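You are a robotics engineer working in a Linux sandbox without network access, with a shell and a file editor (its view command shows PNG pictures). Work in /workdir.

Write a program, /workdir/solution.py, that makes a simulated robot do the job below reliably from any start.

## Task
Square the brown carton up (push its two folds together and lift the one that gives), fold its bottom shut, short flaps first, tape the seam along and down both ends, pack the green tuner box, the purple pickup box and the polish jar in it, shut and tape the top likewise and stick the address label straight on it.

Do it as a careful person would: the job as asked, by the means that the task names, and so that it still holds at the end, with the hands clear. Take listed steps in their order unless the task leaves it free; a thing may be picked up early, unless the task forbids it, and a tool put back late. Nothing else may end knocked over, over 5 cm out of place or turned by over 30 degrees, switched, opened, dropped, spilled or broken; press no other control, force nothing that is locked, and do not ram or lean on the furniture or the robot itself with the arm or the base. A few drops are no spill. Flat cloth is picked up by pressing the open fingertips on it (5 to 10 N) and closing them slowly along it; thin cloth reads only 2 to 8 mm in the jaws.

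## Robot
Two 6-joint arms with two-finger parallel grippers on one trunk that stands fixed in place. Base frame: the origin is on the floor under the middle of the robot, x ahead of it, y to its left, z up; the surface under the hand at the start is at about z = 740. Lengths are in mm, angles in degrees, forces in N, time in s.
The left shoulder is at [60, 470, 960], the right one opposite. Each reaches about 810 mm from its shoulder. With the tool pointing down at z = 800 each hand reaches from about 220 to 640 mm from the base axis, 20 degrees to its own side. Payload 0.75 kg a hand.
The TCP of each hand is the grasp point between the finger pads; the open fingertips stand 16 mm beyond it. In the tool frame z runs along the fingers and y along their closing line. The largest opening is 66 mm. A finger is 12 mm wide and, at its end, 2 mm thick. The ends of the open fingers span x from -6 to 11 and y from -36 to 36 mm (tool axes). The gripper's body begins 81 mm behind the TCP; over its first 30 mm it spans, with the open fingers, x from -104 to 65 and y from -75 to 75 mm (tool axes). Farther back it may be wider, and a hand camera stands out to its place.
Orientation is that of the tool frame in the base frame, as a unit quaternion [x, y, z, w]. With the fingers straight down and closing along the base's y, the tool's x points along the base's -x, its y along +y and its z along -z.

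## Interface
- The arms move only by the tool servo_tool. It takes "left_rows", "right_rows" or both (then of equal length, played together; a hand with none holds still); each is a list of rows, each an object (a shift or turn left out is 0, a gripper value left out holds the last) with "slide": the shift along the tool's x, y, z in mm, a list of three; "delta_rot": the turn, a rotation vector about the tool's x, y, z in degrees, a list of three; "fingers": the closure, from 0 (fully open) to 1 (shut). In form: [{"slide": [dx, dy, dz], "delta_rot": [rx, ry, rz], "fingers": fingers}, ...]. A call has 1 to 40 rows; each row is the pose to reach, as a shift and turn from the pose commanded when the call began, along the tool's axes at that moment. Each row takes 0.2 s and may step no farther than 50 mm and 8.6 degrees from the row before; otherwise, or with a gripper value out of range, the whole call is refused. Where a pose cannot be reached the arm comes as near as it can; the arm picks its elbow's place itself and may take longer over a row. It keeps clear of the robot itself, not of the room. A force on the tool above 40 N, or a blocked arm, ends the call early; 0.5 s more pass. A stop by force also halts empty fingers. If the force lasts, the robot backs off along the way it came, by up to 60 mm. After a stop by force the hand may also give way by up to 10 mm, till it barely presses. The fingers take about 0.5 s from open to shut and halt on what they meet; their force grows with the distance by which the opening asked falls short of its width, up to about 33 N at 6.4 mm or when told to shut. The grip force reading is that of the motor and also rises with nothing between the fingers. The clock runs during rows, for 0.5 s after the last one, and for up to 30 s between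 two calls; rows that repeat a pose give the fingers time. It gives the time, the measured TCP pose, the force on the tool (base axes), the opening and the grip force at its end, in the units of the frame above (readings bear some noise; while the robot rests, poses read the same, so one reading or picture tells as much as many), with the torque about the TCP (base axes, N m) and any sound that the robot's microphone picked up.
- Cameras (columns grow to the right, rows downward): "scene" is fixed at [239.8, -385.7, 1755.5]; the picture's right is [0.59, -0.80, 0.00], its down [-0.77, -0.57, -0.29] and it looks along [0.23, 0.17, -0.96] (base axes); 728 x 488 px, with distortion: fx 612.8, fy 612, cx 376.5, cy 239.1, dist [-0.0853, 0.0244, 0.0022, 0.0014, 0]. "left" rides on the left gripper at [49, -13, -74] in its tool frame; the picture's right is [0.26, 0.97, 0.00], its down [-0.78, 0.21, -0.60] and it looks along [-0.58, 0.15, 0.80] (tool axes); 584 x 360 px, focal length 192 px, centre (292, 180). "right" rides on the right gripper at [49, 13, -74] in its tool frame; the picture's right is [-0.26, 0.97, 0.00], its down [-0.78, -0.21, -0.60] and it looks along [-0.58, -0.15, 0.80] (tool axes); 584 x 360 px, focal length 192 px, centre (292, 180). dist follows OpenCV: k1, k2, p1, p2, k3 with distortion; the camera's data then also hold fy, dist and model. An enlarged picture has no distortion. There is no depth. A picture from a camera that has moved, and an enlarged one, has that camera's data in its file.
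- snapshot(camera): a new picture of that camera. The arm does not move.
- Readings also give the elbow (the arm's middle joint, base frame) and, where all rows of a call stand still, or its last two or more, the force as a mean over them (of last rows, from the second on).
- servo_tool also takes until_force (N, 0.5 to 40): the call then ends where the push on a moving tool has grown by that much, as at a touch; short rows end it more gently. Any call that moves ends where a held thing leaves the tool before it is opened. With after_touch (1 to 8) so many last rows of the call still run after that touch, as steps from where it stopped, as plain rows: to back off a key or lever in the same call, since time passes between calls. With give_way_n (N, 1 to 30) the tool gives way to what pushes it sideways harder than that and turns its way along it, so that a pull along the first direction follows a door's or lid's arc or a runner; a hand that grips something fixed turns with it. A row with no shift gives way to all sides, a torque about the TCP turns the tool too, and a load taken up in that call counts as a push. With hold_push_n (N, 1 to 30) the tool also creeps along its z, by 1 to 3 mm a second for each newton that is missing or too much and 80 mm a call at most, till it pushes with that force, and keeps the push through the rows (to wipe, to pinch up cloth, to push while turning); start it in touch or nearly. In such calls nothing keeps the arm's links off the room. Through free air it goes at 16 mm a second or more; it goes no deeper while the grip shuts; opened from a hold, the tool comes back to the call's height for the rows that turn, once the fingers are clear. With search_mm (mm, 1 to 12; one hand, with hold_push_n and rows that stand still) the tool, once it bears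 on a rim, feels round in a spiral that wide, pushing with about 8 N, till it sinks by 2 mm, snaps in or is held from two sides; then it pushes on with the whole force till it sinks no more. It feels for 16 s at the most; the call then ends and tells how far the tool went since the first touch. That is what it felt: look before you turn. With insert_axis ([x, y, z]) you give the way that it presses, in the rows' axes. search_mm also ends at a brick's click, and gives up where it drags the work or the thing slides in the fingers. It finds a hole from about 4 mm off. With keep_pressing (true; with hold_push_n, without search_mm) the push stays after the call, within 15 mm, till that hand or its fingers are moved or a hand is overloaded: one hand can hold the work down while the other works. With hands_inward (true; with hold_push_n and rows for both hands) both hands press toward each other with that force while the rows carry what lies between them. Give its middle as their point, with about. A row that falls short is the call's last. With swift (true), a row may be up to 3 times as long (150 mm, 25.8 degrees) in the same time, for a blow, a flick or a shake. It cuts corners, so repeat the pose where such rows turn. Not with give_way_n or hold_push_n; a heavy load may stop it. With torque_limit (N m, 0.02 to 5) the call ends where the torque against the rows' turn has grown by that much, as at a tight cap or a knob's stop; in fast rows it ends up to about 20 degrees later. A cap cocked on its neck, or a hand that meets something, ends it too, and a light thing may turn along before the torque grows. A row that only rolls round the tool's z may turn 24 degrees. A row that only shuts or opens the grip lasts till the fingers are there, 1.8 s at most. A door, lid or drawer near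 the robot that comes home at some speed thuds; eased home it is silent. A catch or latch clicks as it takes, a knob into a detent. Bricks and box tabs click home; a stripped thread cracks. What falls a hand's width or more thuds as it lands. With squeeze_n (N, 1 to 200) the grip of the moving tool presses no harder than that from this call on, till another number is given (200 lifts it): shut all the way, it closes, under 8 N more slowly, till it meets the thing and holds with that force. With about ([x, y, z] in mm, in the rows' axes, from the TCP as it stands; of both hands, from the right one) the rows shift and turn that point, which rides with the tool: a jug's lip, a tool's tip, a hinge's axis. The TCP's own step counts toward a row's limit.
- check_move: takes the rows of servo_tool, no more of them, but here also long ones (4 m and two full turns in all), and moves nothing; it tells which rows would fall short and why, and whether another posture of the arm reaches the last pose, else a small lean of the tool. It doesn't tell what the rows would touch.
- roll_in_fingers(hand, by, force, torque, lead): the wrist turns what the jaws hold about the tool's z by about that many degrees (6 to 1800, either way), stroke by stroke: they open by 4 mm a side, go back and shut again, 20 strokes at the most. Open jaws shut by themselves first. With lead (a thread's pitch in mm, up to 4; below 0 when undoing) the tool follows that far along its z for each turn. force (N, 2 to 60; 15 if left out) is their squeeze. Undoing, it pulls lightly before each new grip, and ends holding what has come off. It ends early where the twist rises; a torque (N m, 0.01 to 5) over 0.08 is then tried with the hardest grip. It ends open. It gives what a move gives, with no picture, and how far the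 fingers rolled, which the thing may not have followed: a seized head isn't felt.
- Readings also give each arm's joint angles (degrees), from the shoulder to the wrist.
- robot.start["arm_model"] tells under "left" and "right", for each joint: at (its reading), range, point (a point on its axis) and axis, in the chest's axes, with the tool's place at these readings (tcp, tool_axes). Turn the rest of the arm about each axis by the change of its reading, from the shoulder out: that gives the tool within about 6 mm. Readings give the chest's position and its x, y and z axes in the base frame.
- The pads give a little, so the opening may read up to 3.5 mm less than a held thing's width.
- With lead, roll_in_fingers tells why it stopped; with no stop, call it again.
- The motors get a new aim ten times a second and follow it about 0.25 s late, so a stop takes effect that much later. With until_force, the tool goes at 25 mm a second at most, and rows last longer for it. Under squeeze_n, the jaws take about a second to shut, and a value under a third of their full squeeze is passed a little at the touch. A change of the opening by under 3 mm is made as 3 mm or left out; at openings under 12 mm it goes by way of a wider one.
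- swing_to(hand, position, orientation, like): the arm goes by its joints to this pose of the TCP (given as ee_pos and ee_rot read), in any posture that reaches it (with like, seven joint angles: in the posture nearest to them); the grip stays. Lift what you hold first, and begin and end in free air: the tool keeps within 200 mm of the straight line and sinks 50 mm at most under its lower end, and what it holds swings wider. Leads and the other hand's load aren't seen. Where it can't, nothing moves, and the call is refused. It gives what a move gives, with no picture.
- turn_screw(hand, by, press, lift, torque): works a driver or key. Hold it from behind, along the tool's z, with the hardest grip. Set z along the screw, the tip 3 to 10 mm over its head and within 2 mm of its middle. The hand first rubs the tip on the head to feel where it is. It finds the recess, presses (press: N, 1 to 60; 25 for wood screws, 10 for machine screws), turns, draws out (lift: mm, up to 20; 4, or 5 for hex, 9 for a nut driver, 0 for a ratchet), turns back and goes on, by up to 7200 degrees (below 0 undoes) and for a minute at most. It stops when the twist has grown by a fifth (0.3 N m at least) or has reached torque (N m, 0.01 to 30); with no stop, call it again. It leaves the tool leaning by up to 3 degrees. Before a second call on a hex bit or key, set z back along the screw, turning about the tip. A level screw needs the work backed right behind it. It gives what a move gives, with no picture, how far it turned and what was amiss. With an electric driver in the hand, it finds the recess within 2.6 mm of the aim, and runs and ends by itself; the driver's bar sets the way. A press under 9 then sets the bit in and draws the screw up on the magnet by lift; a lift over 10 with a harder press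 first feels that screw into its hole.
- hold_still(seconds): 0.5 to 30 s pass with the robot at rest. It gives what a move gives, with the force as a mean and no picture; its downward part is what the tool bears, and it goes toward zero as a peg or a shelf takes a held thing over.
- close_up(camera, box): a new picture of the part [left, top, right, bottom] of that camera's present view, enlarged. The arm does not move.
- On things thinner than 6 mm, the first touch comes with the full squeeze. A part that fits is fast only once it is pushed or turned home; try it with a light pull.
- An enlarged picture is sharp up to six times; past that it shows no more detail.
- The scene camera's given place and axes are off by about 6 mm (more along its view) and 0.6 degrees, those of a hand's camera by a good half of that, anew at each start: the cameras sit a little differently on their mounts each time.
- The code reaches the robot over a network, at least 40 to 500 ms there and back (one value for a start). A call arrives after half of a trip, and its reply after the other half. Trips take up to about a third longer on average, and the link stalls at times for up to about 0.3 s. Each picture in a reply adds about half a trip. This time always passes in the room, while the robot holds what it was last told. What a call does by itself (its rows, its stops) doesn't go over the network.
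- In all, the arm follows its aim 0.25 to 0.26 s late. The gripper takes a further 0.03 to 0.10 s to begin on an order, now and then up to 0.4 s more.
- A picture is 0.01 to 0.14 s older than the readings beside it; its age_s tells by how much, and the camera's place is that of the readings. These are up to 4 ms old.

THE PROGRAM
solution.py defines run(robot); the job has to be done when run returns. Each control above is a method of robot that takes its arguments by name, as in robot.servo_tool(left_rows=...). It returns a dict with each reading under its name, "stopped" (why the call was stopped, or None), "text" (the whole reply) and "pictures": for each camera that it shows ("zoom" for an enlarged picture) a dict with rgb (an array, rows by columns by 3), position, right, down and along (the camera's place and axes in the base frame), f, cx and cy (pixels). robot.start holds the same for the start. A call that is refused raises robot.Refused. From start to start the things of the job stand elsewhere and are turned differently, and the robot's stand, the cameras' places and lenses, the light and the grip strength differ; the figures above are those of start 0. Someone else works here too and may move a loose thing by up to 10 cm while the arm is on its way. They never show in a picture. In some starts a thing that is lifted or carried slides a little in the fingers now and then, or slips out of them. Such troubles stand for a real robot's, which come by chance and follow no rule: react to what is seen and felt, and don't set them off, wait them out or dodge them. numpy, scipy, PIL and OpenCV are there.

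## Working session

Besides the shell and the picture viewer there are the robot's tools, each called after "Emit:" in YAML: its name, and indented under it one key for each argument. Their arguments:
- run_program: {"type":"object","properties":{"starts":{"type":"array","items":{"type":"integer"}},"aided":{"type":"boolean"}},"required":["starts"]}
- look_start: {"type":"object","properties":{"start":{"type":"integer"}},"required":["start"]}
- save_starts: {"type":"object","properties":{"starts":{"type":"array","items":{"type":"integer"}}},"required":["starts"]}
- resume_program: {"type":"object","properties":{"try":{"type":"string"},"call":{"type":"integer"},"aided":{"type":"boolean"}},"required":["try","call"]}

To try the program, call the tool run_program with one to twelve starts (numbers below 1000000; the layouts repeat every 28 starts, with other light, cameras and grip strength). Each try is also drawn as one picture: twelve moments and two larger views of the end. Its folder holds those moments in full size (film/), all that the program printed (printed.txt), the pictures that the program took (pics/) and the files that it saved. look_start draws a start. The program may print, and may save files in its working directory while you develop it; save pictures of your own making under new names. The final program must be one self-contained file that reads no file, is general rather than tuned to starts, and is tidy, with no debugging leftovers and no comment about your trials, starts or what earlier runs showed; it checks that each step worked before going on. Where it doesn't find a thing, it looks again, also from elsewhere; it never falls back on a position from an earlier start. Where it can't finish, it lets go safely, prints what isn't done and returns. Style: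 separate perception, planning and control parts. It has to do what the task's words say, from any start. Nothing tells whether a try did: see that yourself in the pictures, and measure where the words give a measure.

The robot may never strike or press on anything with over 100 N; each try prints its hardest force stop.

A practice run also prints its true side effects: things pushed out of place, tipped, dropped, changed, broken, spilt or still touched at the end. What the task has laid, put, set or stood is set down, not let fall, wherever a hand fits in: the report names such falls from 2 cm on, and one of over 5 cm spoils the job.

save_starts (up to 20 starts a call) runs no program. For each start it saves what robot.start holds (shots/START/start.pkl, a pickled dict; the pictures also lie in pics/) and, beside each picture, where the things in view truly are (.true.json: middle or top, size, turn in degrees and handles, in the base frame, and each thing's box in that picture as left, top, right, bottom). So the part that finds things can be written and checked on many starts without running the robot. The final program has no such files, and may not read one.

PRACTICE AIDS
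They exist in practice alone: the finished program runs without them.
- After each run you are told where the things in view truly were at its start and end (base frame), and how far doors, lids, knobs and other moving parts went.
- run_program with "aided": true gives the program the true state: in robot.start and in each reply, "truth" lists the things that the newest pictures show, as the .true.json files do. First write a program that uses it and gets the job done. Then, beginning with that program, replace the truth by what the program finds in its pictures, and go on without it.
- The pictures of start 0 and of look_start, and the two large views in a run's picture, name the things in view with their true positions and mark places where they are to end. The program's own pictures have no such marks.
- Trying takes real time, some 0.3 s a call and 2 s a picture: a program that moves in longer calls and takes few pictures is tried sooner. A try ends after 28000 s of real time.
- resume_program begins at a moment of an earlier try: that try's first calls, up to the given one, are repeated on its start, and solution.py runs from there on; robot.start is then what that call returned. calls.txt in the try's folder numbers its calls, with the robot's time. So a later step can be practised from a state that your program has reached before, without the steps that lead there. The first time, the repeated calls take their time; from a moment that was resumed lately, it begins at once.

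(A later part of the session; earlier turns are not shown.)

```bash
cd /workdir; ls; ls dev; wc -l dev/*.py; cat mk.py; cat dry.py; cat sim.sh; cat lg.sh
```

```text
__pycache__
dev
dry.py
lg.sh
mk.py
mk.sh
pics
runs
shots
sim.sh
solution.py
start0
tmp
base.py
base_old.py
bird.py
camerr.py
dbg.py
e1.py
e2.py
e3.py
e4.py
e5.py
e6.py
e7.py
e8.py
eye.py
fitcam.py
fitcam2.py
fitj.py
fitj2.py
geo.py
gun0.py
gungeo.py
lay.py
mont.py
plat.py
shape.py
sq.py
viewcal.py
  361 dev/base.py
  253 dev/base_old.py
   26 dev/bird.py
   27 dev/camerr.py
  110 dev/dbg.py
   18 dev/e1.py
    6 dev/e2.py
   11 dev/e3.py
   12 dev/e4.py
   35 dev/e5.py
   18 dev/e6.py
   23 dev/e7.py
   16 dev/e8.py
  219 dev/eye.py
   48 dev/fitcam.py
   27 dev/fitcam2.py
   32 dev/fitj.py
   30 dev/fitj2.py
  111 dev/geo.py
   20 dev/gun0.py
   23 dev/gungeo.py
   16 dev/lay.py
   19 dev/mont.py
   10 dev/plat.py
   77 dev/shape.py
  104 dev/sq.py
   13 dev/viewcal.py
 1665 total
#!/usr/bin/env python3
"""mk.py file... [@try:call]  -> solution.py"""
import sys,glob,pickle,base64,py_compile
src=''; res=None
for a in sys.argv[1:]:
    if a.startswith('@'): res=a[1:].split(':')
    else: src+=open('/workdir/dev/'+a+'.py').read()+'\n'
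if res:
    d=glob.glob('/workdir/runs/%03d_*'%int(res[0]))[0]
    t=[float(l.split()[1]) for l in open(d+'/calls.txt') if l.split()[0]==res[1]][0]
    best=None
    with open(d+'/states.pkl','rb') as f:
        try:
            while True:
                s=pickle.load(f)
                if s[0]<=t+0.06: best=s
        except EOFError: pass
    print('resume',d,'t',t,'state t',best[0])
    src+='\nRESUME=%r\n'%base64.b64encode(pickle.dumps(best[1]))
open('/workdir/solution.py','w').write(src)
compile(src,'solution.py','exec')
#!/usr/bin/env python3
import os,sys,json,glob; os.chdir('/workdir/tmp')
g={'__name__':'sol'}; exec(open('/workdir/solution.py').read(),g)
np,pickle,base64=g['np'],g['pickle'],g['base64']
class Mock:
    def __init__(s):
        s.t=0
        if g['RESUME']:
            st=pickle.loads(base64.b64decode(g['RESUME'])); s.sent={h:st['arms'][h]['sent'] for h in g['HANDS']}; s.q={h:st['arms'][h]['read'] for h in g['HANDS']}; s.truth=st['memo'].get('truth',[])
        else:
            d=pickle.load(open('/workdir/shots/4/start.pkl','rb')); s.q={h:np.delete(np.array(d[h+'_joint angles']),2) for h in g['HANDS']}; s.sent={h:g['forward'](h,s.q[h]) for h in g['HANDS']}
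            s.truth=json.load(open('/workdir/shots/4/pics/000_scene.true.json'))['things']
        if os.path.exists('/workdir/tmp/truth.pkl') and not s.truth: s.truth=pickle.load(open('/workdir/tmp/truth.pkl','rb'))
        s.pics=pickle.load(open('/workdir/shots/4/start.pkl','rb'))['pictures']; s.start=s.reply()
    def reply(s):
        r={'t':s.t,'stopped':None,'text':'','truth':s.truth,'pictures':dict(s.pics,zoom=s.pics['scene'])}
        for h in g['HANDS']: r.update({h+'_joint angles':np.insert(s.q[h],2,0),h+'_force':[0,0,0],h+'_torque':[0,0,0],h+'_grip_width':22.0,h+'_ee_pos':g['forward'](h,s.q[h])[:3,3],h+'_ee_rot':g['Rotation'].from_matrix(g['forward'](h,s.q[h])[:3,:3]).as_quat()})
        return r
    def servo_tool(s,**k):
        for h in g['HANDS']:
            for row in k.get(h+'_rows',[]):
                T=s.sent[h]@g['pose'](row['slide'],g['from_rotvec'](row.get('delta_rot',(0,0,0)))); q=g['follow'](h,[T],s.q[h])
                if q is None: print('short',h)
                else: s.q[h]=q[0]
            if h+'_rows' in k: s.sent[h]=T; n=len(k[h+'_rows'])
        s.t+=0.2*n+0.8; return s.reply()
    def swing_to(s,hand,position,orientation,like):
        s.sent[hand]=g['pose'](position,g['Rotation'].from_quat(orientation).as_matrix()); s.q[hand]=np.delete(np.array(like),2); s.t+=3; return s.reply()
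    def snapshot(s,**k): return {k:v for k,v in s.reply().items() if k in('pictures','truth','text','stopped')}
    close_up=snapshot
    def hold_still(s,**k): return s.reply()
try: g['run'](Mock()); print('dry ok')
except Exception as e:
    import traceback; print(''.join(traceback.format_exc().splitlines(True)[-8:])[-700:]); os.system('tail -22 log.txt | cut -c1-170'); open('/workdir/solution.py','a').write('\n'); sys.exit(1)
if len(sys.argv)>1: os.system("grep -E '^\\[|read' log.txt | grep -v '%s read' | cut -c1-170 | paste - - | sed 's/lag.* w / /; s/stop=None//'"%{'r':'l','l':'r'}[sys.argv[1]])
#!/bin/bash
# offline: evaluate python with solution.py loaded
cd /workdir/tmp; python3 -c "
exec(open('/workdir/solution.py').read())
from builtins import print
np.set_printoptions(precision=0,suppress=True)
$1"
#!/bin/bash
d=$(ls -d /workdir/runs/* | tail -1)
grep -v -E "stops so|times; it has" $d/log.txt | awk '/^     /{sub(/^ +/," ");printf "%s",$0;next}{printf "\n%s",$0}' | cut -c1-${1:-260}; echo; grep -v '^$' $d/printed.txt | tail -${2:-4} | cut -c1-200; tail -1 $d/calls.txt | cut -c1-60
```

```bash
cd /workdir; cat dev/base.py
```

```text
import re

import numpy as np
import cv2
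from scipy.optimize import least_squares
from scipy.spatial.transform import Rotation

HANDS = ('left', 'right')
SIDE = {'left': 1.0, 'right': -1.0}
TABLE = 740.0
X, Y, Z = np.eye(3)


def vec(*a):
    return np.array(a, float)


def unit(v):
    v = np.asarray(v, float)
    return v / np.linalg.norm(v)


def rot(axis, deg):
    return Rotation.from_rotvec(unit(axis) * np.radians(deg)).as_matrix()


def rotvec(R):
    return np.degrees(Rotation.from_matrix(R).as_rotvec())


def from_rotvec(v):
    return Rotation.from_rotvec(np.radians(v)).as_matrix()


def pose(p=(0, 0, 0), R=None):
    T = np.eye(4)
    T[:3, 3] = p
    if R is not None:
        T[:3, :3] = R
    return T


def inv(T):
    return pose(-T[:3, :3].T @ T[:3, 3], T[:3, :3].T)


def apply(T, P):
    return np.asarray(P, float) @ T[:3, :3].T + T[:3, 3]


def shifted(T, d):
    return pose(T[:3, 3] + d, T[:3, :3])


def aim(along, closing):
    """Tool axes with the fingers along one direction and the jaws' line nearest to another."""
    z = unit(along)
    y = unit(np.asarray(closing, float) - z * np.dot(closing, z))
    return np.column_stack([np.cross(y, z), y, z])


def blend(A, B, t):
    return pose(A[:3, 3] * (1 - t) + B[:3, 3] * t,
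                A[:3, :3] @ from_rotvec(t * rotvec(A[:3, :3].T @ B[:3, :3])))


def gap(A, B):
    return np.linalg.norm(A[:3, 3] - B[:3, 3]), np.linalg.norm(rotvec(A[:3, :3].T @ B[:3, :3]))


LOW = vec(-175, -104, 2, -175, -105, -175)
HIGH = vec(175, 70, 178, 175, 126, 175)
UPPER, FORE, HAND = vec(60, 0, 300), 300.0, 200.0


def rz(d):
    c, s = np.cos(np.radians(d)), np.sin(np.radians(d))
    return np.array([[c, -s, 0], [s, c, 0], [0, 0, 1.0]])


def ry(d):
    c, s = np.cos(np.radians(d)), np.sin(np.radians(d))
    return np.array([[c, 0, s], [0, 1.0, 0], [-s, 0, c]])


def links(hand, q):
    """Frames of the upper arm, the forearm, the wrist and the tool."""
    s = SIDE[hand]
    base = rz(-s * q[0])
    upper = pose((60, 470 * s, 960), base @ ry(q[1]))
    fore = pose(apply(upper, UPPER), base @ ry(q[1] + q[2]))
    wrist = pose(apply(fore, (0, 0, FORE)), fore[:3, :3] @ rz(-s * q[3]) @ ry(q[4]))
    tool = pose(apply(wrist, (0, 0, HAND)), wrist[:3, :3] @ rz(-s * q[5]))
    return upper, fore, wrist, tool


def forward(hand, q):
    return links(hand, q)[3]


def postures(hand, T):
    """Joint angles that give a tool pose, whether within the joints' ranges or not."""
    s = SIDE[hand]
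    w = T[:3, 3] - HAND * T[:3, 2] - (60, 470 * s, 960)
    q1 = -s * np.degrees(np.arctan2(w[1], w[0]))
    r, a = np.hypot(w[0], w[1]), np.linalg.norm(UPPER)
    d = np.hypot(r, w[2])
    c = (d * d - a * a - FORE * FORE) / (2 * a * FORE)
    if abs(c) > 1:
        return []
    bend = np.arccos(c)
    lean = np.arctan2(r, w[2]) - np.arctan2(FORE * np.sin(bend), a + FORE * np.cos(bend))
    crank = np.arctan2(UPPER[0], UPPER[2])
    q2, q3 = np.degrees(lean - crank), np.degrees(bend + crank)
    M = (rz(-s * q1) @ ry(q2 + q3)).T @ T[:3, :3]
    out = []
    for k in (1, -1):
        q5 = k * np.degrees(np.arccos(np.clip(M[2, 2], -1, 1)))
        q4 = np.degrees(np.arctan2(k * M[1, 2], k * M[0, 2]))
        q6 = np.degrees(np.arctan2(k * M[2, 1], -k * M[2, 0]))
        out.append(vec(q1, q2, q3, -s * q4, q5, -s * q6))
    return out


def margin(q):
    return float(np.min(np.minimum(q - LOW, HIGH - q)))


def posture(hand, T):
    """The joint angles for a tool pose, with the wrist bent the usual way if its ranges allow."""
    for q in postures(hand, T):
        if margin(q) > 0:
            return q
    raise Trouble('the %s hand cannot reach' % hand)


def line(A, B, mm=30.0, deg=7.0):
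    d, a = gap(A, B)
    n = max(1, int(np.ceil(max(d / mm, a / deg))))
    return [blend(A, B, (i + 1) / n) for i in range(n)]


class Trouble(Exception):
    """A step that did not work."""


def follow(hand, path, q):
    """The joint angles along a path for an arm that begins at q; None where it is out of reach."""
    out = []
    for T in path:
        qs = postures(hand, T)
        if not qs:
            return None
        q = min(qs, key=lambda c: np.abs(c - q)[3:].sum())
        out.append(q)
    return np.array(out)


STIFFNESS = vec(2.5, 5.0, 4.0, 1.0, 1.5, 0.5)


def torques(hand, q, loads):
    """Joint torques in N m from forces, each given as (link, point in the link's frame, force)."""
    frames, s = links(hand, q), SIDE[hand]
    upper, fore, wrist, tool = frames
    axes = np.array([-s * Z, upper[:3, 1], upper[:3, 1], -s * fore[:3, 2], wrist[:3, 1], -s * tool[:3, 2]])
    points = np.array([F[:3, 3] for F in (upper, upper, fore, wrist, wrist, tool)])
    total = np.zeros(6)
    for link, point, force in loads:
        n = (2, 4, 5, 6)[link]
        total[:n] += (axes * np.cross(apply(frames[link], point) - points, force)).sum(1)[:n] / 1000
    return total


WEIGHTS = [(0, (20, 0, 205), -7.75 * Z), (1, (0, 0, 186), -7.16 * Z), (2, (0, 0, 46), -1.13 * Z), (3, (-5, 0, -90), -5.89 * Z)]


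def refined(hand, q, position):
    """Joint readings, made to agree with the finer reading of the hand's position."""
    p = forward(hand, q)[:3, 3]
    J = np.column_stack([(forward(hand, q + 0.1 * e)[:3, 3] - p) / 0.1 for e in np.eye(6)])
    return q + J.T @ np.linalg.solve(J @ J.T + np.eye(3), np.asarray(position, float) - p)


class Arm:
    """One arm: where it truly is, where it is wanted, and the order that makes up for offsets, sag and friction."""

    def __init__(self, hand):
        self.hand = hand
        self.offset = np.zeros(6)
        self.bias = np.zeros(6)
        self.drag = np.zeros(6)
        self.push, self.point, self.load = np.zeros(3), vec(0, 0, 16), []
        self.read = self.want = self.sent = None

    @property
    def q(self):
        return self.read + self.offset

    @property
    def at(self):
        return forward(self.hand, self.q)

    @property
    def goal(self):
        return forward(self.hand, self.want)

    @property
    def lag(self):
        return self.goal[:3, 3] - self.at[:3, 3]

    def stay(self):
        self.want, self.sent, self.drag, self.push = self.q, forward(self.hand, self.read), np.zeros(6), np.zeros(3)

    def order(self, q, drag, push):
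        weight = torques(self.hand, q, WEIGHTS)
        sag = vec(0, 0.17, -0.1, 0, 0, 0) - vec(0, 0.25, 0, 0.79, 1.0, 0) * weight
        friction = vec(0.2, 0.56 + 0.07 * abs(weight[1]), 0.4, 0.23, 0.24, 0.2)
        effort = torques(self.hand, q, [(3, self.point, push)] + self.load) / STIFFNESS
        return np.clip(q - self.offset + sag + effort + self.bias + drag * friction, LOW + 0.3, HIGH - 0.3)

    def orders(self, qs, pushes):
        want, drag, out = self.want, self.drag, []
        for q, push in zip(qs, pushes):
            drag = np.clip(drag + (q - want) / 0.25, -1, 1)
            want = q
            out.append((want, drag, push, forward(self.hand, self.order(q, drag, push))))
        return out


class Rig:
    """The two arms, driven by true poses."""

    def __init__(self, robot):
        self.robot = robot
        self.arm = {h: Arm(h) for h in HANDS}
        self.take(robot.start)
        for arm in self.arm.values():
            arm.stay()

    def take(self, reply):
        self.reply = reply
        for h, arm in self.arm.items():
            arm.read = refined(h, np.delete(np.array(reply[h + '_joint angles'], float), 2), reply[h + '_ee_pos'])
            arm.force = np.array(reply.get(h + '_mean force', reply[h + '_force']), float)
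            arm.width = reply[h + '_grip_width']
        return reply

    def goal(self, hand):
        return self.arm[hand].goal

    def at(self, hand):
        return self.arm[hand].at

    def play(self, paths, fingers=None, **options):
        """Takes the hands through their poses, one pose a row."""
        joints = {}
        for h, path in paths.items():
            qs = follow(h, path, self.arm[h].want)
            if qs is None or min(margin(q) for q in qs) < 0 or np.abs(np.diff(np.vstack([self.arm[h].want, qs]), axis=0)).max() > 90:
                print('unreachable', h, None if qs is None else np.vstack([self.arm[h].want, qs]).round().astype(int))
                raise Trouble('the %s hand cannot reach' % h)
            joints[h] = list(qs)
        return self.drive(joints, fingers, **options)

    def drive(self, joints, fingers=None, push=None, loose=False, **options):
        """Plays joint angles; push gives the force that a hand is to exert at the end, or one for each row."""
        n, plan = max(len(qs) for qs in joints.values()), {}
        for h, qs in joints.items():
            arm = self.arm[h]
            forces = np.asarray((push or {}).get(h, arm.push), float)
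            forces = np.linspace(arm.push, forces, n + 1)[1:] if forces.ndim == 1 else forces
            plan[h] = arm.orders(qs + qs[-1:] * (n - len(qs)), forces)
        steps, grips, last = [], [], {h: self.arm[h].sent for h in plan}
        for i in range(n):
            k = max(len(line(last[h], plan[h][i][3], 48.0, 8.3)) for h in plan)
            steps += [{h: (*plan[h][i][:3], blend(last[h], plan[h][i][3], (j + 1) / k)) for h in plan} for j in range(k)]
            grips += [{h: {'fingers': float(np.ravel(f)[min(i, np.size(f) - 1)])} for h, f in (fingers or {}).items()}] * k
            last = {h: plan[h][i][3] for h in plan}
        first = 0
        while first < len(steps):
            part, rows = steps[first:first + 40], {}
            for h in plan:
                moves = [inv(self.arm[h].sent) @ step[h][3] for step in part]
                rows[h + '_rows'] = [{'slide': D[:3, 3].tolist(), 'delta_rot': rotvec(D[:3, :3]).tolist(), **grip.get(h, {})}
                                     for D, grip in zip(moves, grips[first:])]
            reply = self.take(self.robot.servo_tool(**rows, **options))
            stop = reply['stopped']
            row = re.search(r'row (\d+)', stop or '')
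            done = min(int(row.group(1)), len(part)) if row else len(part)
            first += done
            for h in plan:
                arm = self.arm[h]
                arm.want, arm.drag, arm.push, arm.sent = part[done - 1][h]
                if stop and (len(plan) == 1 or h in stop or not row):
                    arm.stay()
            if stop and not (loose and 'left the tool' in stop):
                break
        return reply

    def move(self, hand, *targets, mm=30.0, deg=7.0, fingers=None, push=None, **options):
        path = route(self.goal(hand), targets, mm, deg)
        return self.play({hand: path}, None if fingers is None else {hand: fingers}, push=None if push is None else {hand: push}, **options)

    def touch(self, hand, way, distance, give=4.0, step=3.0):
        """Steps on from free air till the hand stays behind by give; tells whether it met something."""
        arm, way = self.arm[hand], unit(way)
        least = np.inf
        for _ in range(int(np.ceil(distance / step))):
            self.move(hand, shifted(arm.goal, step * way))
            least = min(least, arm.lag @ way)
            if self.reply['stopped'] or arm.lag @ way > least + give:
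                return True
        return False

    def both(self, L, R, mm=30.0, deg=7.0, fingers=None, **options):
        ends = {'left': L, 'right': R}
        n = max(len(line(self.goal(h), T, mm, deg)) for h, T in ends.items())
        return self.play({h: [blend(self.goal(h), T, (i + 1) / n) for i in range(n)] for h, T in ends.items()}, fingers, **options)

    def grip(self, hand, closure, rows=3, **options):
        return self.drive({hand: [self.arm[hand].want] * rows}, {hand: closure}, **options)

    def swing(self, hand, q):
        arm = self.arm[hand]
        drag = np.clip((q - arm.q) / 0.25, -1, 1)
        order = arm.order(q, drag, np.zeros(3))
        T = forward(hand, order)
        reply = self.take(self.robot.swing_to(hand=hand, position=T[:3, 3].tolist(), like=np.insert(order, 2, 0.0).tolist(),
                                              orientation=Rotation.from_matrix(T[:3, :3]).as_quat().tolist()))
        arm.want, arm.drag, arm.push, arm.sent = q, drag, np.zeros(3), T
        if reply['stopped']:
            arm.stay()
        return reply

    def trim(self, hand):
        """In free air: takes what the arm still lags, as under a load, into its later orders."""
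        arm = self.arm[hand]
        arm.bias = np.clip(arm.bias + arm.want - arm.q, -6, 6)


def route(A, targets, mm=30.0, deg=7.0):
    path = []
    for B in targets:
        path += line(A, B, mm, deg)
        A = B
    return path


def tip_pose(P, R):
    """The tool pose that has the fingertips' middle at P."""
    return pose(np.asarray(P, float) - 16.0 * R[:, 2], R)


def joint_line(hand, qa, qb, deg=5.0):
    n = max(1, int(np.ceil(np.abs(qb - qa).max() / deg)))
    while True:
        path = [forward(hand, qa + (qb - qa) * i / n) for i in range(n + 1)]
        if all(d < 45 and a < 8 for d, a in (gap(A, B) for A, B in zip(path, path[1:]))):
            return path[1:]
        n += 1
```

```bash
cd /workdir; cat dev/shape.py dev/geo.py
```

```text
def lattice(xs, ys, zs):
    return np.array(np.meshgrid(xs, ys, zs), float).reshape(3, -1).T


def cuboid(size, middle=(0, 0, 0)):
    return lattice(*[(-s / 2, s / 2) for s in size]) + middle


def cylinder(radius, low, high, n=20):
    a = np.linspace(0, 2 * np.pi, n, endpoint=False)
    return np.array([(radius * np.cos(t), radius * np.sin(t), z) for t in a for z in (low, high)])


def place(x, y, yaw, z=TABLE):
    return pose((x, y, z), rz(yaw))


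def heading(v):
    return np.degrees(np.arctan2(v[1], v[0]))


def wrapped(angle, period=360.0):
    return (angle + period / 2) % period - period / 2


LENGTH, WIDTH, WALL, FLAP, CARD = 240.0, 170.0, 101.0, 85.5, 3.5
SIDES = ('left', 'front', 'right', 'back')


def wall_frames(corner):
    """Frames in the middle of the carton's walls (x along the wall, y inward, z toward the upper flaps) and their lengths.

    The carton's own frame has x along the seam toward the left and y toward the front wall; corner is 90 when it is square.
    """
    c, s = WIDTH / 2 * np.cos(np.radians(corner)), WIDTH / 2 * np.sin(np.radians(corner))
    ends = np.array([(LENGTH / 2 - c, -s, 0), (LENGTH / 2 + c, s, 0), (c - LENGTH / 2, s, 0), (-LENGTH / 2 - c, -s, 0)])
    return [(pose((a + b) / 2, rz(heading(b - a))) @ pose((0, -CARD / 2, 0)), length)
            for a, b, length in zip(ends, np.roll(ends, -1, axis=0), (WIDTH, LENGTH) * 2)]


def hinge_height(length):
    return 51.0 if length == LENGTH else 47.0


def carton_solids(K, corner, upper, lower):
    """The twelve panels of the carton; upper and lower give the angles by which its flaps are folded in."""
    out = []
    for (F, length), up, down in zip(wall_frames(corner), upper, lower):
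        h = hinge_height(length)
        out.append(apply(K @ F, cuboid((length, CARD, 2 * h))))
        for k, angle in ((1, up), (-1, down)):
            c, s = np.cos(np.radians(angle)), np.sin(np.radians(angle))
            panel = cuboid((length - 3, CARD, FLAP), (0, 0, FLAP / 2)) @ np.array([[1, 0, 0], [0, c, -s], [0, s, c]])
            out.append(apply(K @ F, (panel + (0, 0, h)) * (1, 1, k)))
    return out


def lying_frame(x, y, yaw, corner):
    """The carton's frame when its front wall lies at this place on the table, the bottom flaps toward the robot."""
    c, s = WIDTH / 2 * np.cos(np.radians(corner)), WIDTH / 2 * np.sin(np.radians(corner))
    return place(x, y, yaw) @ pose((0, -c, CARD + s), np.column_stack([Y, -Z, -X]))


ITEMS = {'green tuner box': (115.0, 50.0, 34.0), 'purple pickup box': (90.0, 52.0, 38.0), 'polish jar': (52.0, 52.0, 42.0)}
FEEDER, LABEL = (120.0, 118.0, 75.0), (46.0, 76.0, 0.4)
HANDLE = cuboid((130, 22, 36), (-128, -22.5, 0))
HUB = cylinder(38, 28, 29.5)


def item_solids(name, T):
    size = ITEMS[name]
    return [apply(T, cylinder(size[0] / 2, 0, size[2]) if name == 'polish jar' else cuboid(size, (0, 0, size[2] / 2)))]


def finger_points(opening, side):
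    return np.vstack([lattice((-6 - 0.33 * d, 7 + 0.33 * d), [side * (opening / 2 + w) for w in (0, 2 + 0.35 * d)], (16 - d,))
                      for d in (0, 20, 42, 65)])
BODY = np.vstack([lattice((-25, 25), (-75, -38, 0, 38, 75), (-72, -97)),
                  lattice((-104, -65), (-22, 22), (-81, -108, -135)),
                  lattice((45, 66), (-22, 22), (-66, -86)),
                  lattice((-32, 32), (-28, 28), (-120, -160, -200, -225))])


def hand_points(opening=66.0):
    """Points on the outside of a hand, in the tool frame."""
    return np.vstack([finger_points(opening, -1), finger_points(opening, 1), BODY])


class Block:
    """An obstacle: a box given by the pose of its middle and its size."""

    def __init__(self, T, size):
        self.T, self.half = T, np.asarray(size, float) / 2

    def distance(self, points):
        d = np.abs((points - self.T[:3, 3]) @ self.T[:3, :3]) - self.half
        return np.linalg.norm(np.maximum(d, 0), axis=-1) + np.minimum(d.max(axis=-1), 0)


PLATFORM = Block(pose((-120, 0, 633)), (600, 1180, 400))


def clearance(path, blocks, opening=66.0):
    points = hand_points(opening)
    points = np.vstack([apply(T, points) for T in path])
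    return min([999.0] + [float(b.distance(points).min()) for b in blocks])


def ease(hand, path, flip=0):
    """How far, in degrees, an arm stays from its limits, its own body and a straight wrist along a path; below 0: out of reach."""
    first = postures(hand, path[0])
    qs = follow(hand, path, first[flip]) if first else None
    if qs is None:
        return -99.0
    points = np.vstack([apply(T, hand_points()) for T in path])
    column = np.hypot(points[:, 0] - 60, points[:, 1] - 470 * SIDE[hand]).min() - 95
    step = np.abs(np.diff(qs, axis=0)).max() if len(qs) > 1 else 0
    return min(min(margin(q) for q in qs), (qs[:, 2].min() - 18), 160 - qs[:, 2].max(), np.abs(qs[:, 4]).min() - 4,
               PLATFORM.distance(points).min() - 8, column, 60 - step)


TOP = Block(pose((600, 0, TABLE - 100)), (900, 2400, 200))
FOREARM = lattice((-30, 30), (-30, 30), (0, 75, 150, 225, 290))


def arm_blocks(hand, q):
    upper, fore, _, tool = links(hand, q)
    return [Block(upper @ pose((15, 0, 150)), (110, 80, 380)), Block(fore @ pose((0, 0, 150)), (70, 75, 340)),
            Block(tool @ pose((-19, 0, -105)), (172, 50, 75)), Block(tool @ pose((0, 0, -85)), (52, 152, 30)),
            Block(tool @ pose((0, 0, -28)), (44, 100, 88)), Block(tool @ pose((0, 0, -165)), (66, 60, 130))]


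def carton_block(U, height=89.0):
    """The standing carton, from the frame on its upper hinges, with the flaps that high over them."""
    tall = U[2, 3] + height - TABLE
    return Block(U @ pose((0, 0, height - tall / 2)), (250, 180, tall))


def way_round(hand, qa, qb, blocks, room=25.0, held=None):
    """Joint angles that take an arm from qa to qb clear of the obstacles."""
    points = hand_points() if held is None else np.vstack([hand_points(), held])
    blocks = blocks + [TOP, PLATFORM, Block(pose((60, 470 * SIDE[hand], 900)), (150, 150, 180))]

    def free(q):
        _, fore, _, tool = links(hand, q)
        P = np.vstack([apply(tool, points), apply(fore, FOREARM)])
        return np.array([b.distance(P).min() for b in blocks]), tool[:3, 3]

    (ca, pa), (cb, pb) = free(qa), free(qb)

    def steps(a, b):
        n = int(np.ceil(np.max(np.abs(b - a) / (3, 3, 4, 6, 6, 6)))) + 1
        return np.linspace(a, b, n + 1)[1:]

    def passable(a, b):
        qs = steps(a, b)
        for q in qs[np.argsort(np.arange(len(qs)) % 4, kind='stable')]:
            c, p = free(q)
            need = np.minimum(room, np.minimum(ca + 0.15 * np.linalg.norm(p - pa), cb + 0.15 * np.linalg.norm(p - pb)) - 3)
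            if (c < need).any():
                return False
        return True

    def length(qs):
        return np.linalg.norm(np.diff(qs, axis=0) * (1, 1, 1, 0.6, 0.6, 0.4), axis=1).sum()

    if passable(qa, qb):
        return list(steps(qa, qb))
    rng = np.random.default_rng(0)
    low, high = vec(-25, -45, 20, -150, 8, -172), vec(115, 68, 150, 150, 122, 172)
    for spread in (0.5, 1.0, 1.6):
        near = [[q] + [v for v in (np.clip(q + spread * rng.normal((0, -14, 0, 0, -8, 0), (16, 14, 14, 14, 22, 14)), low, high)
                                   for _ in range(30)) if passable(q, v)] for q in (qa, qb)]
        for way in sorted(([qa, a, b, qb] for a in near[0] for b in near[1]), key=length)[:150]:
            if passable(way[1], way[2]):
                return [q for a, b in zip(way, way[1:]) if a is not b for q in steps(a, b)]
    raise Trouble('the %s arm finds no way round' % hand)


def travel(rig, hand, T, blocks, fingers=None, held=None, then=()):
    other = HANDS[hand == 'left']
    path = [T] + route(T, then, 60, 15)
    flip = int(min(ease(hand, path, 1), 12) > min(ease(hand, path, 0), 12) + 2)
    qs = postures(hand, T)
    if not qs or margin(qs[flip]) < 0:
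        raise Trouble('the %s hand cannot reach' % hand)
    way = way_round(hand, rig.arm[hand].want, qs[flip], blocks + arm_blocks(other, rig.arm[other].q), held=held)
    return rig.drive({hand: way}, None if fingers is None else {hand: fingers})
```

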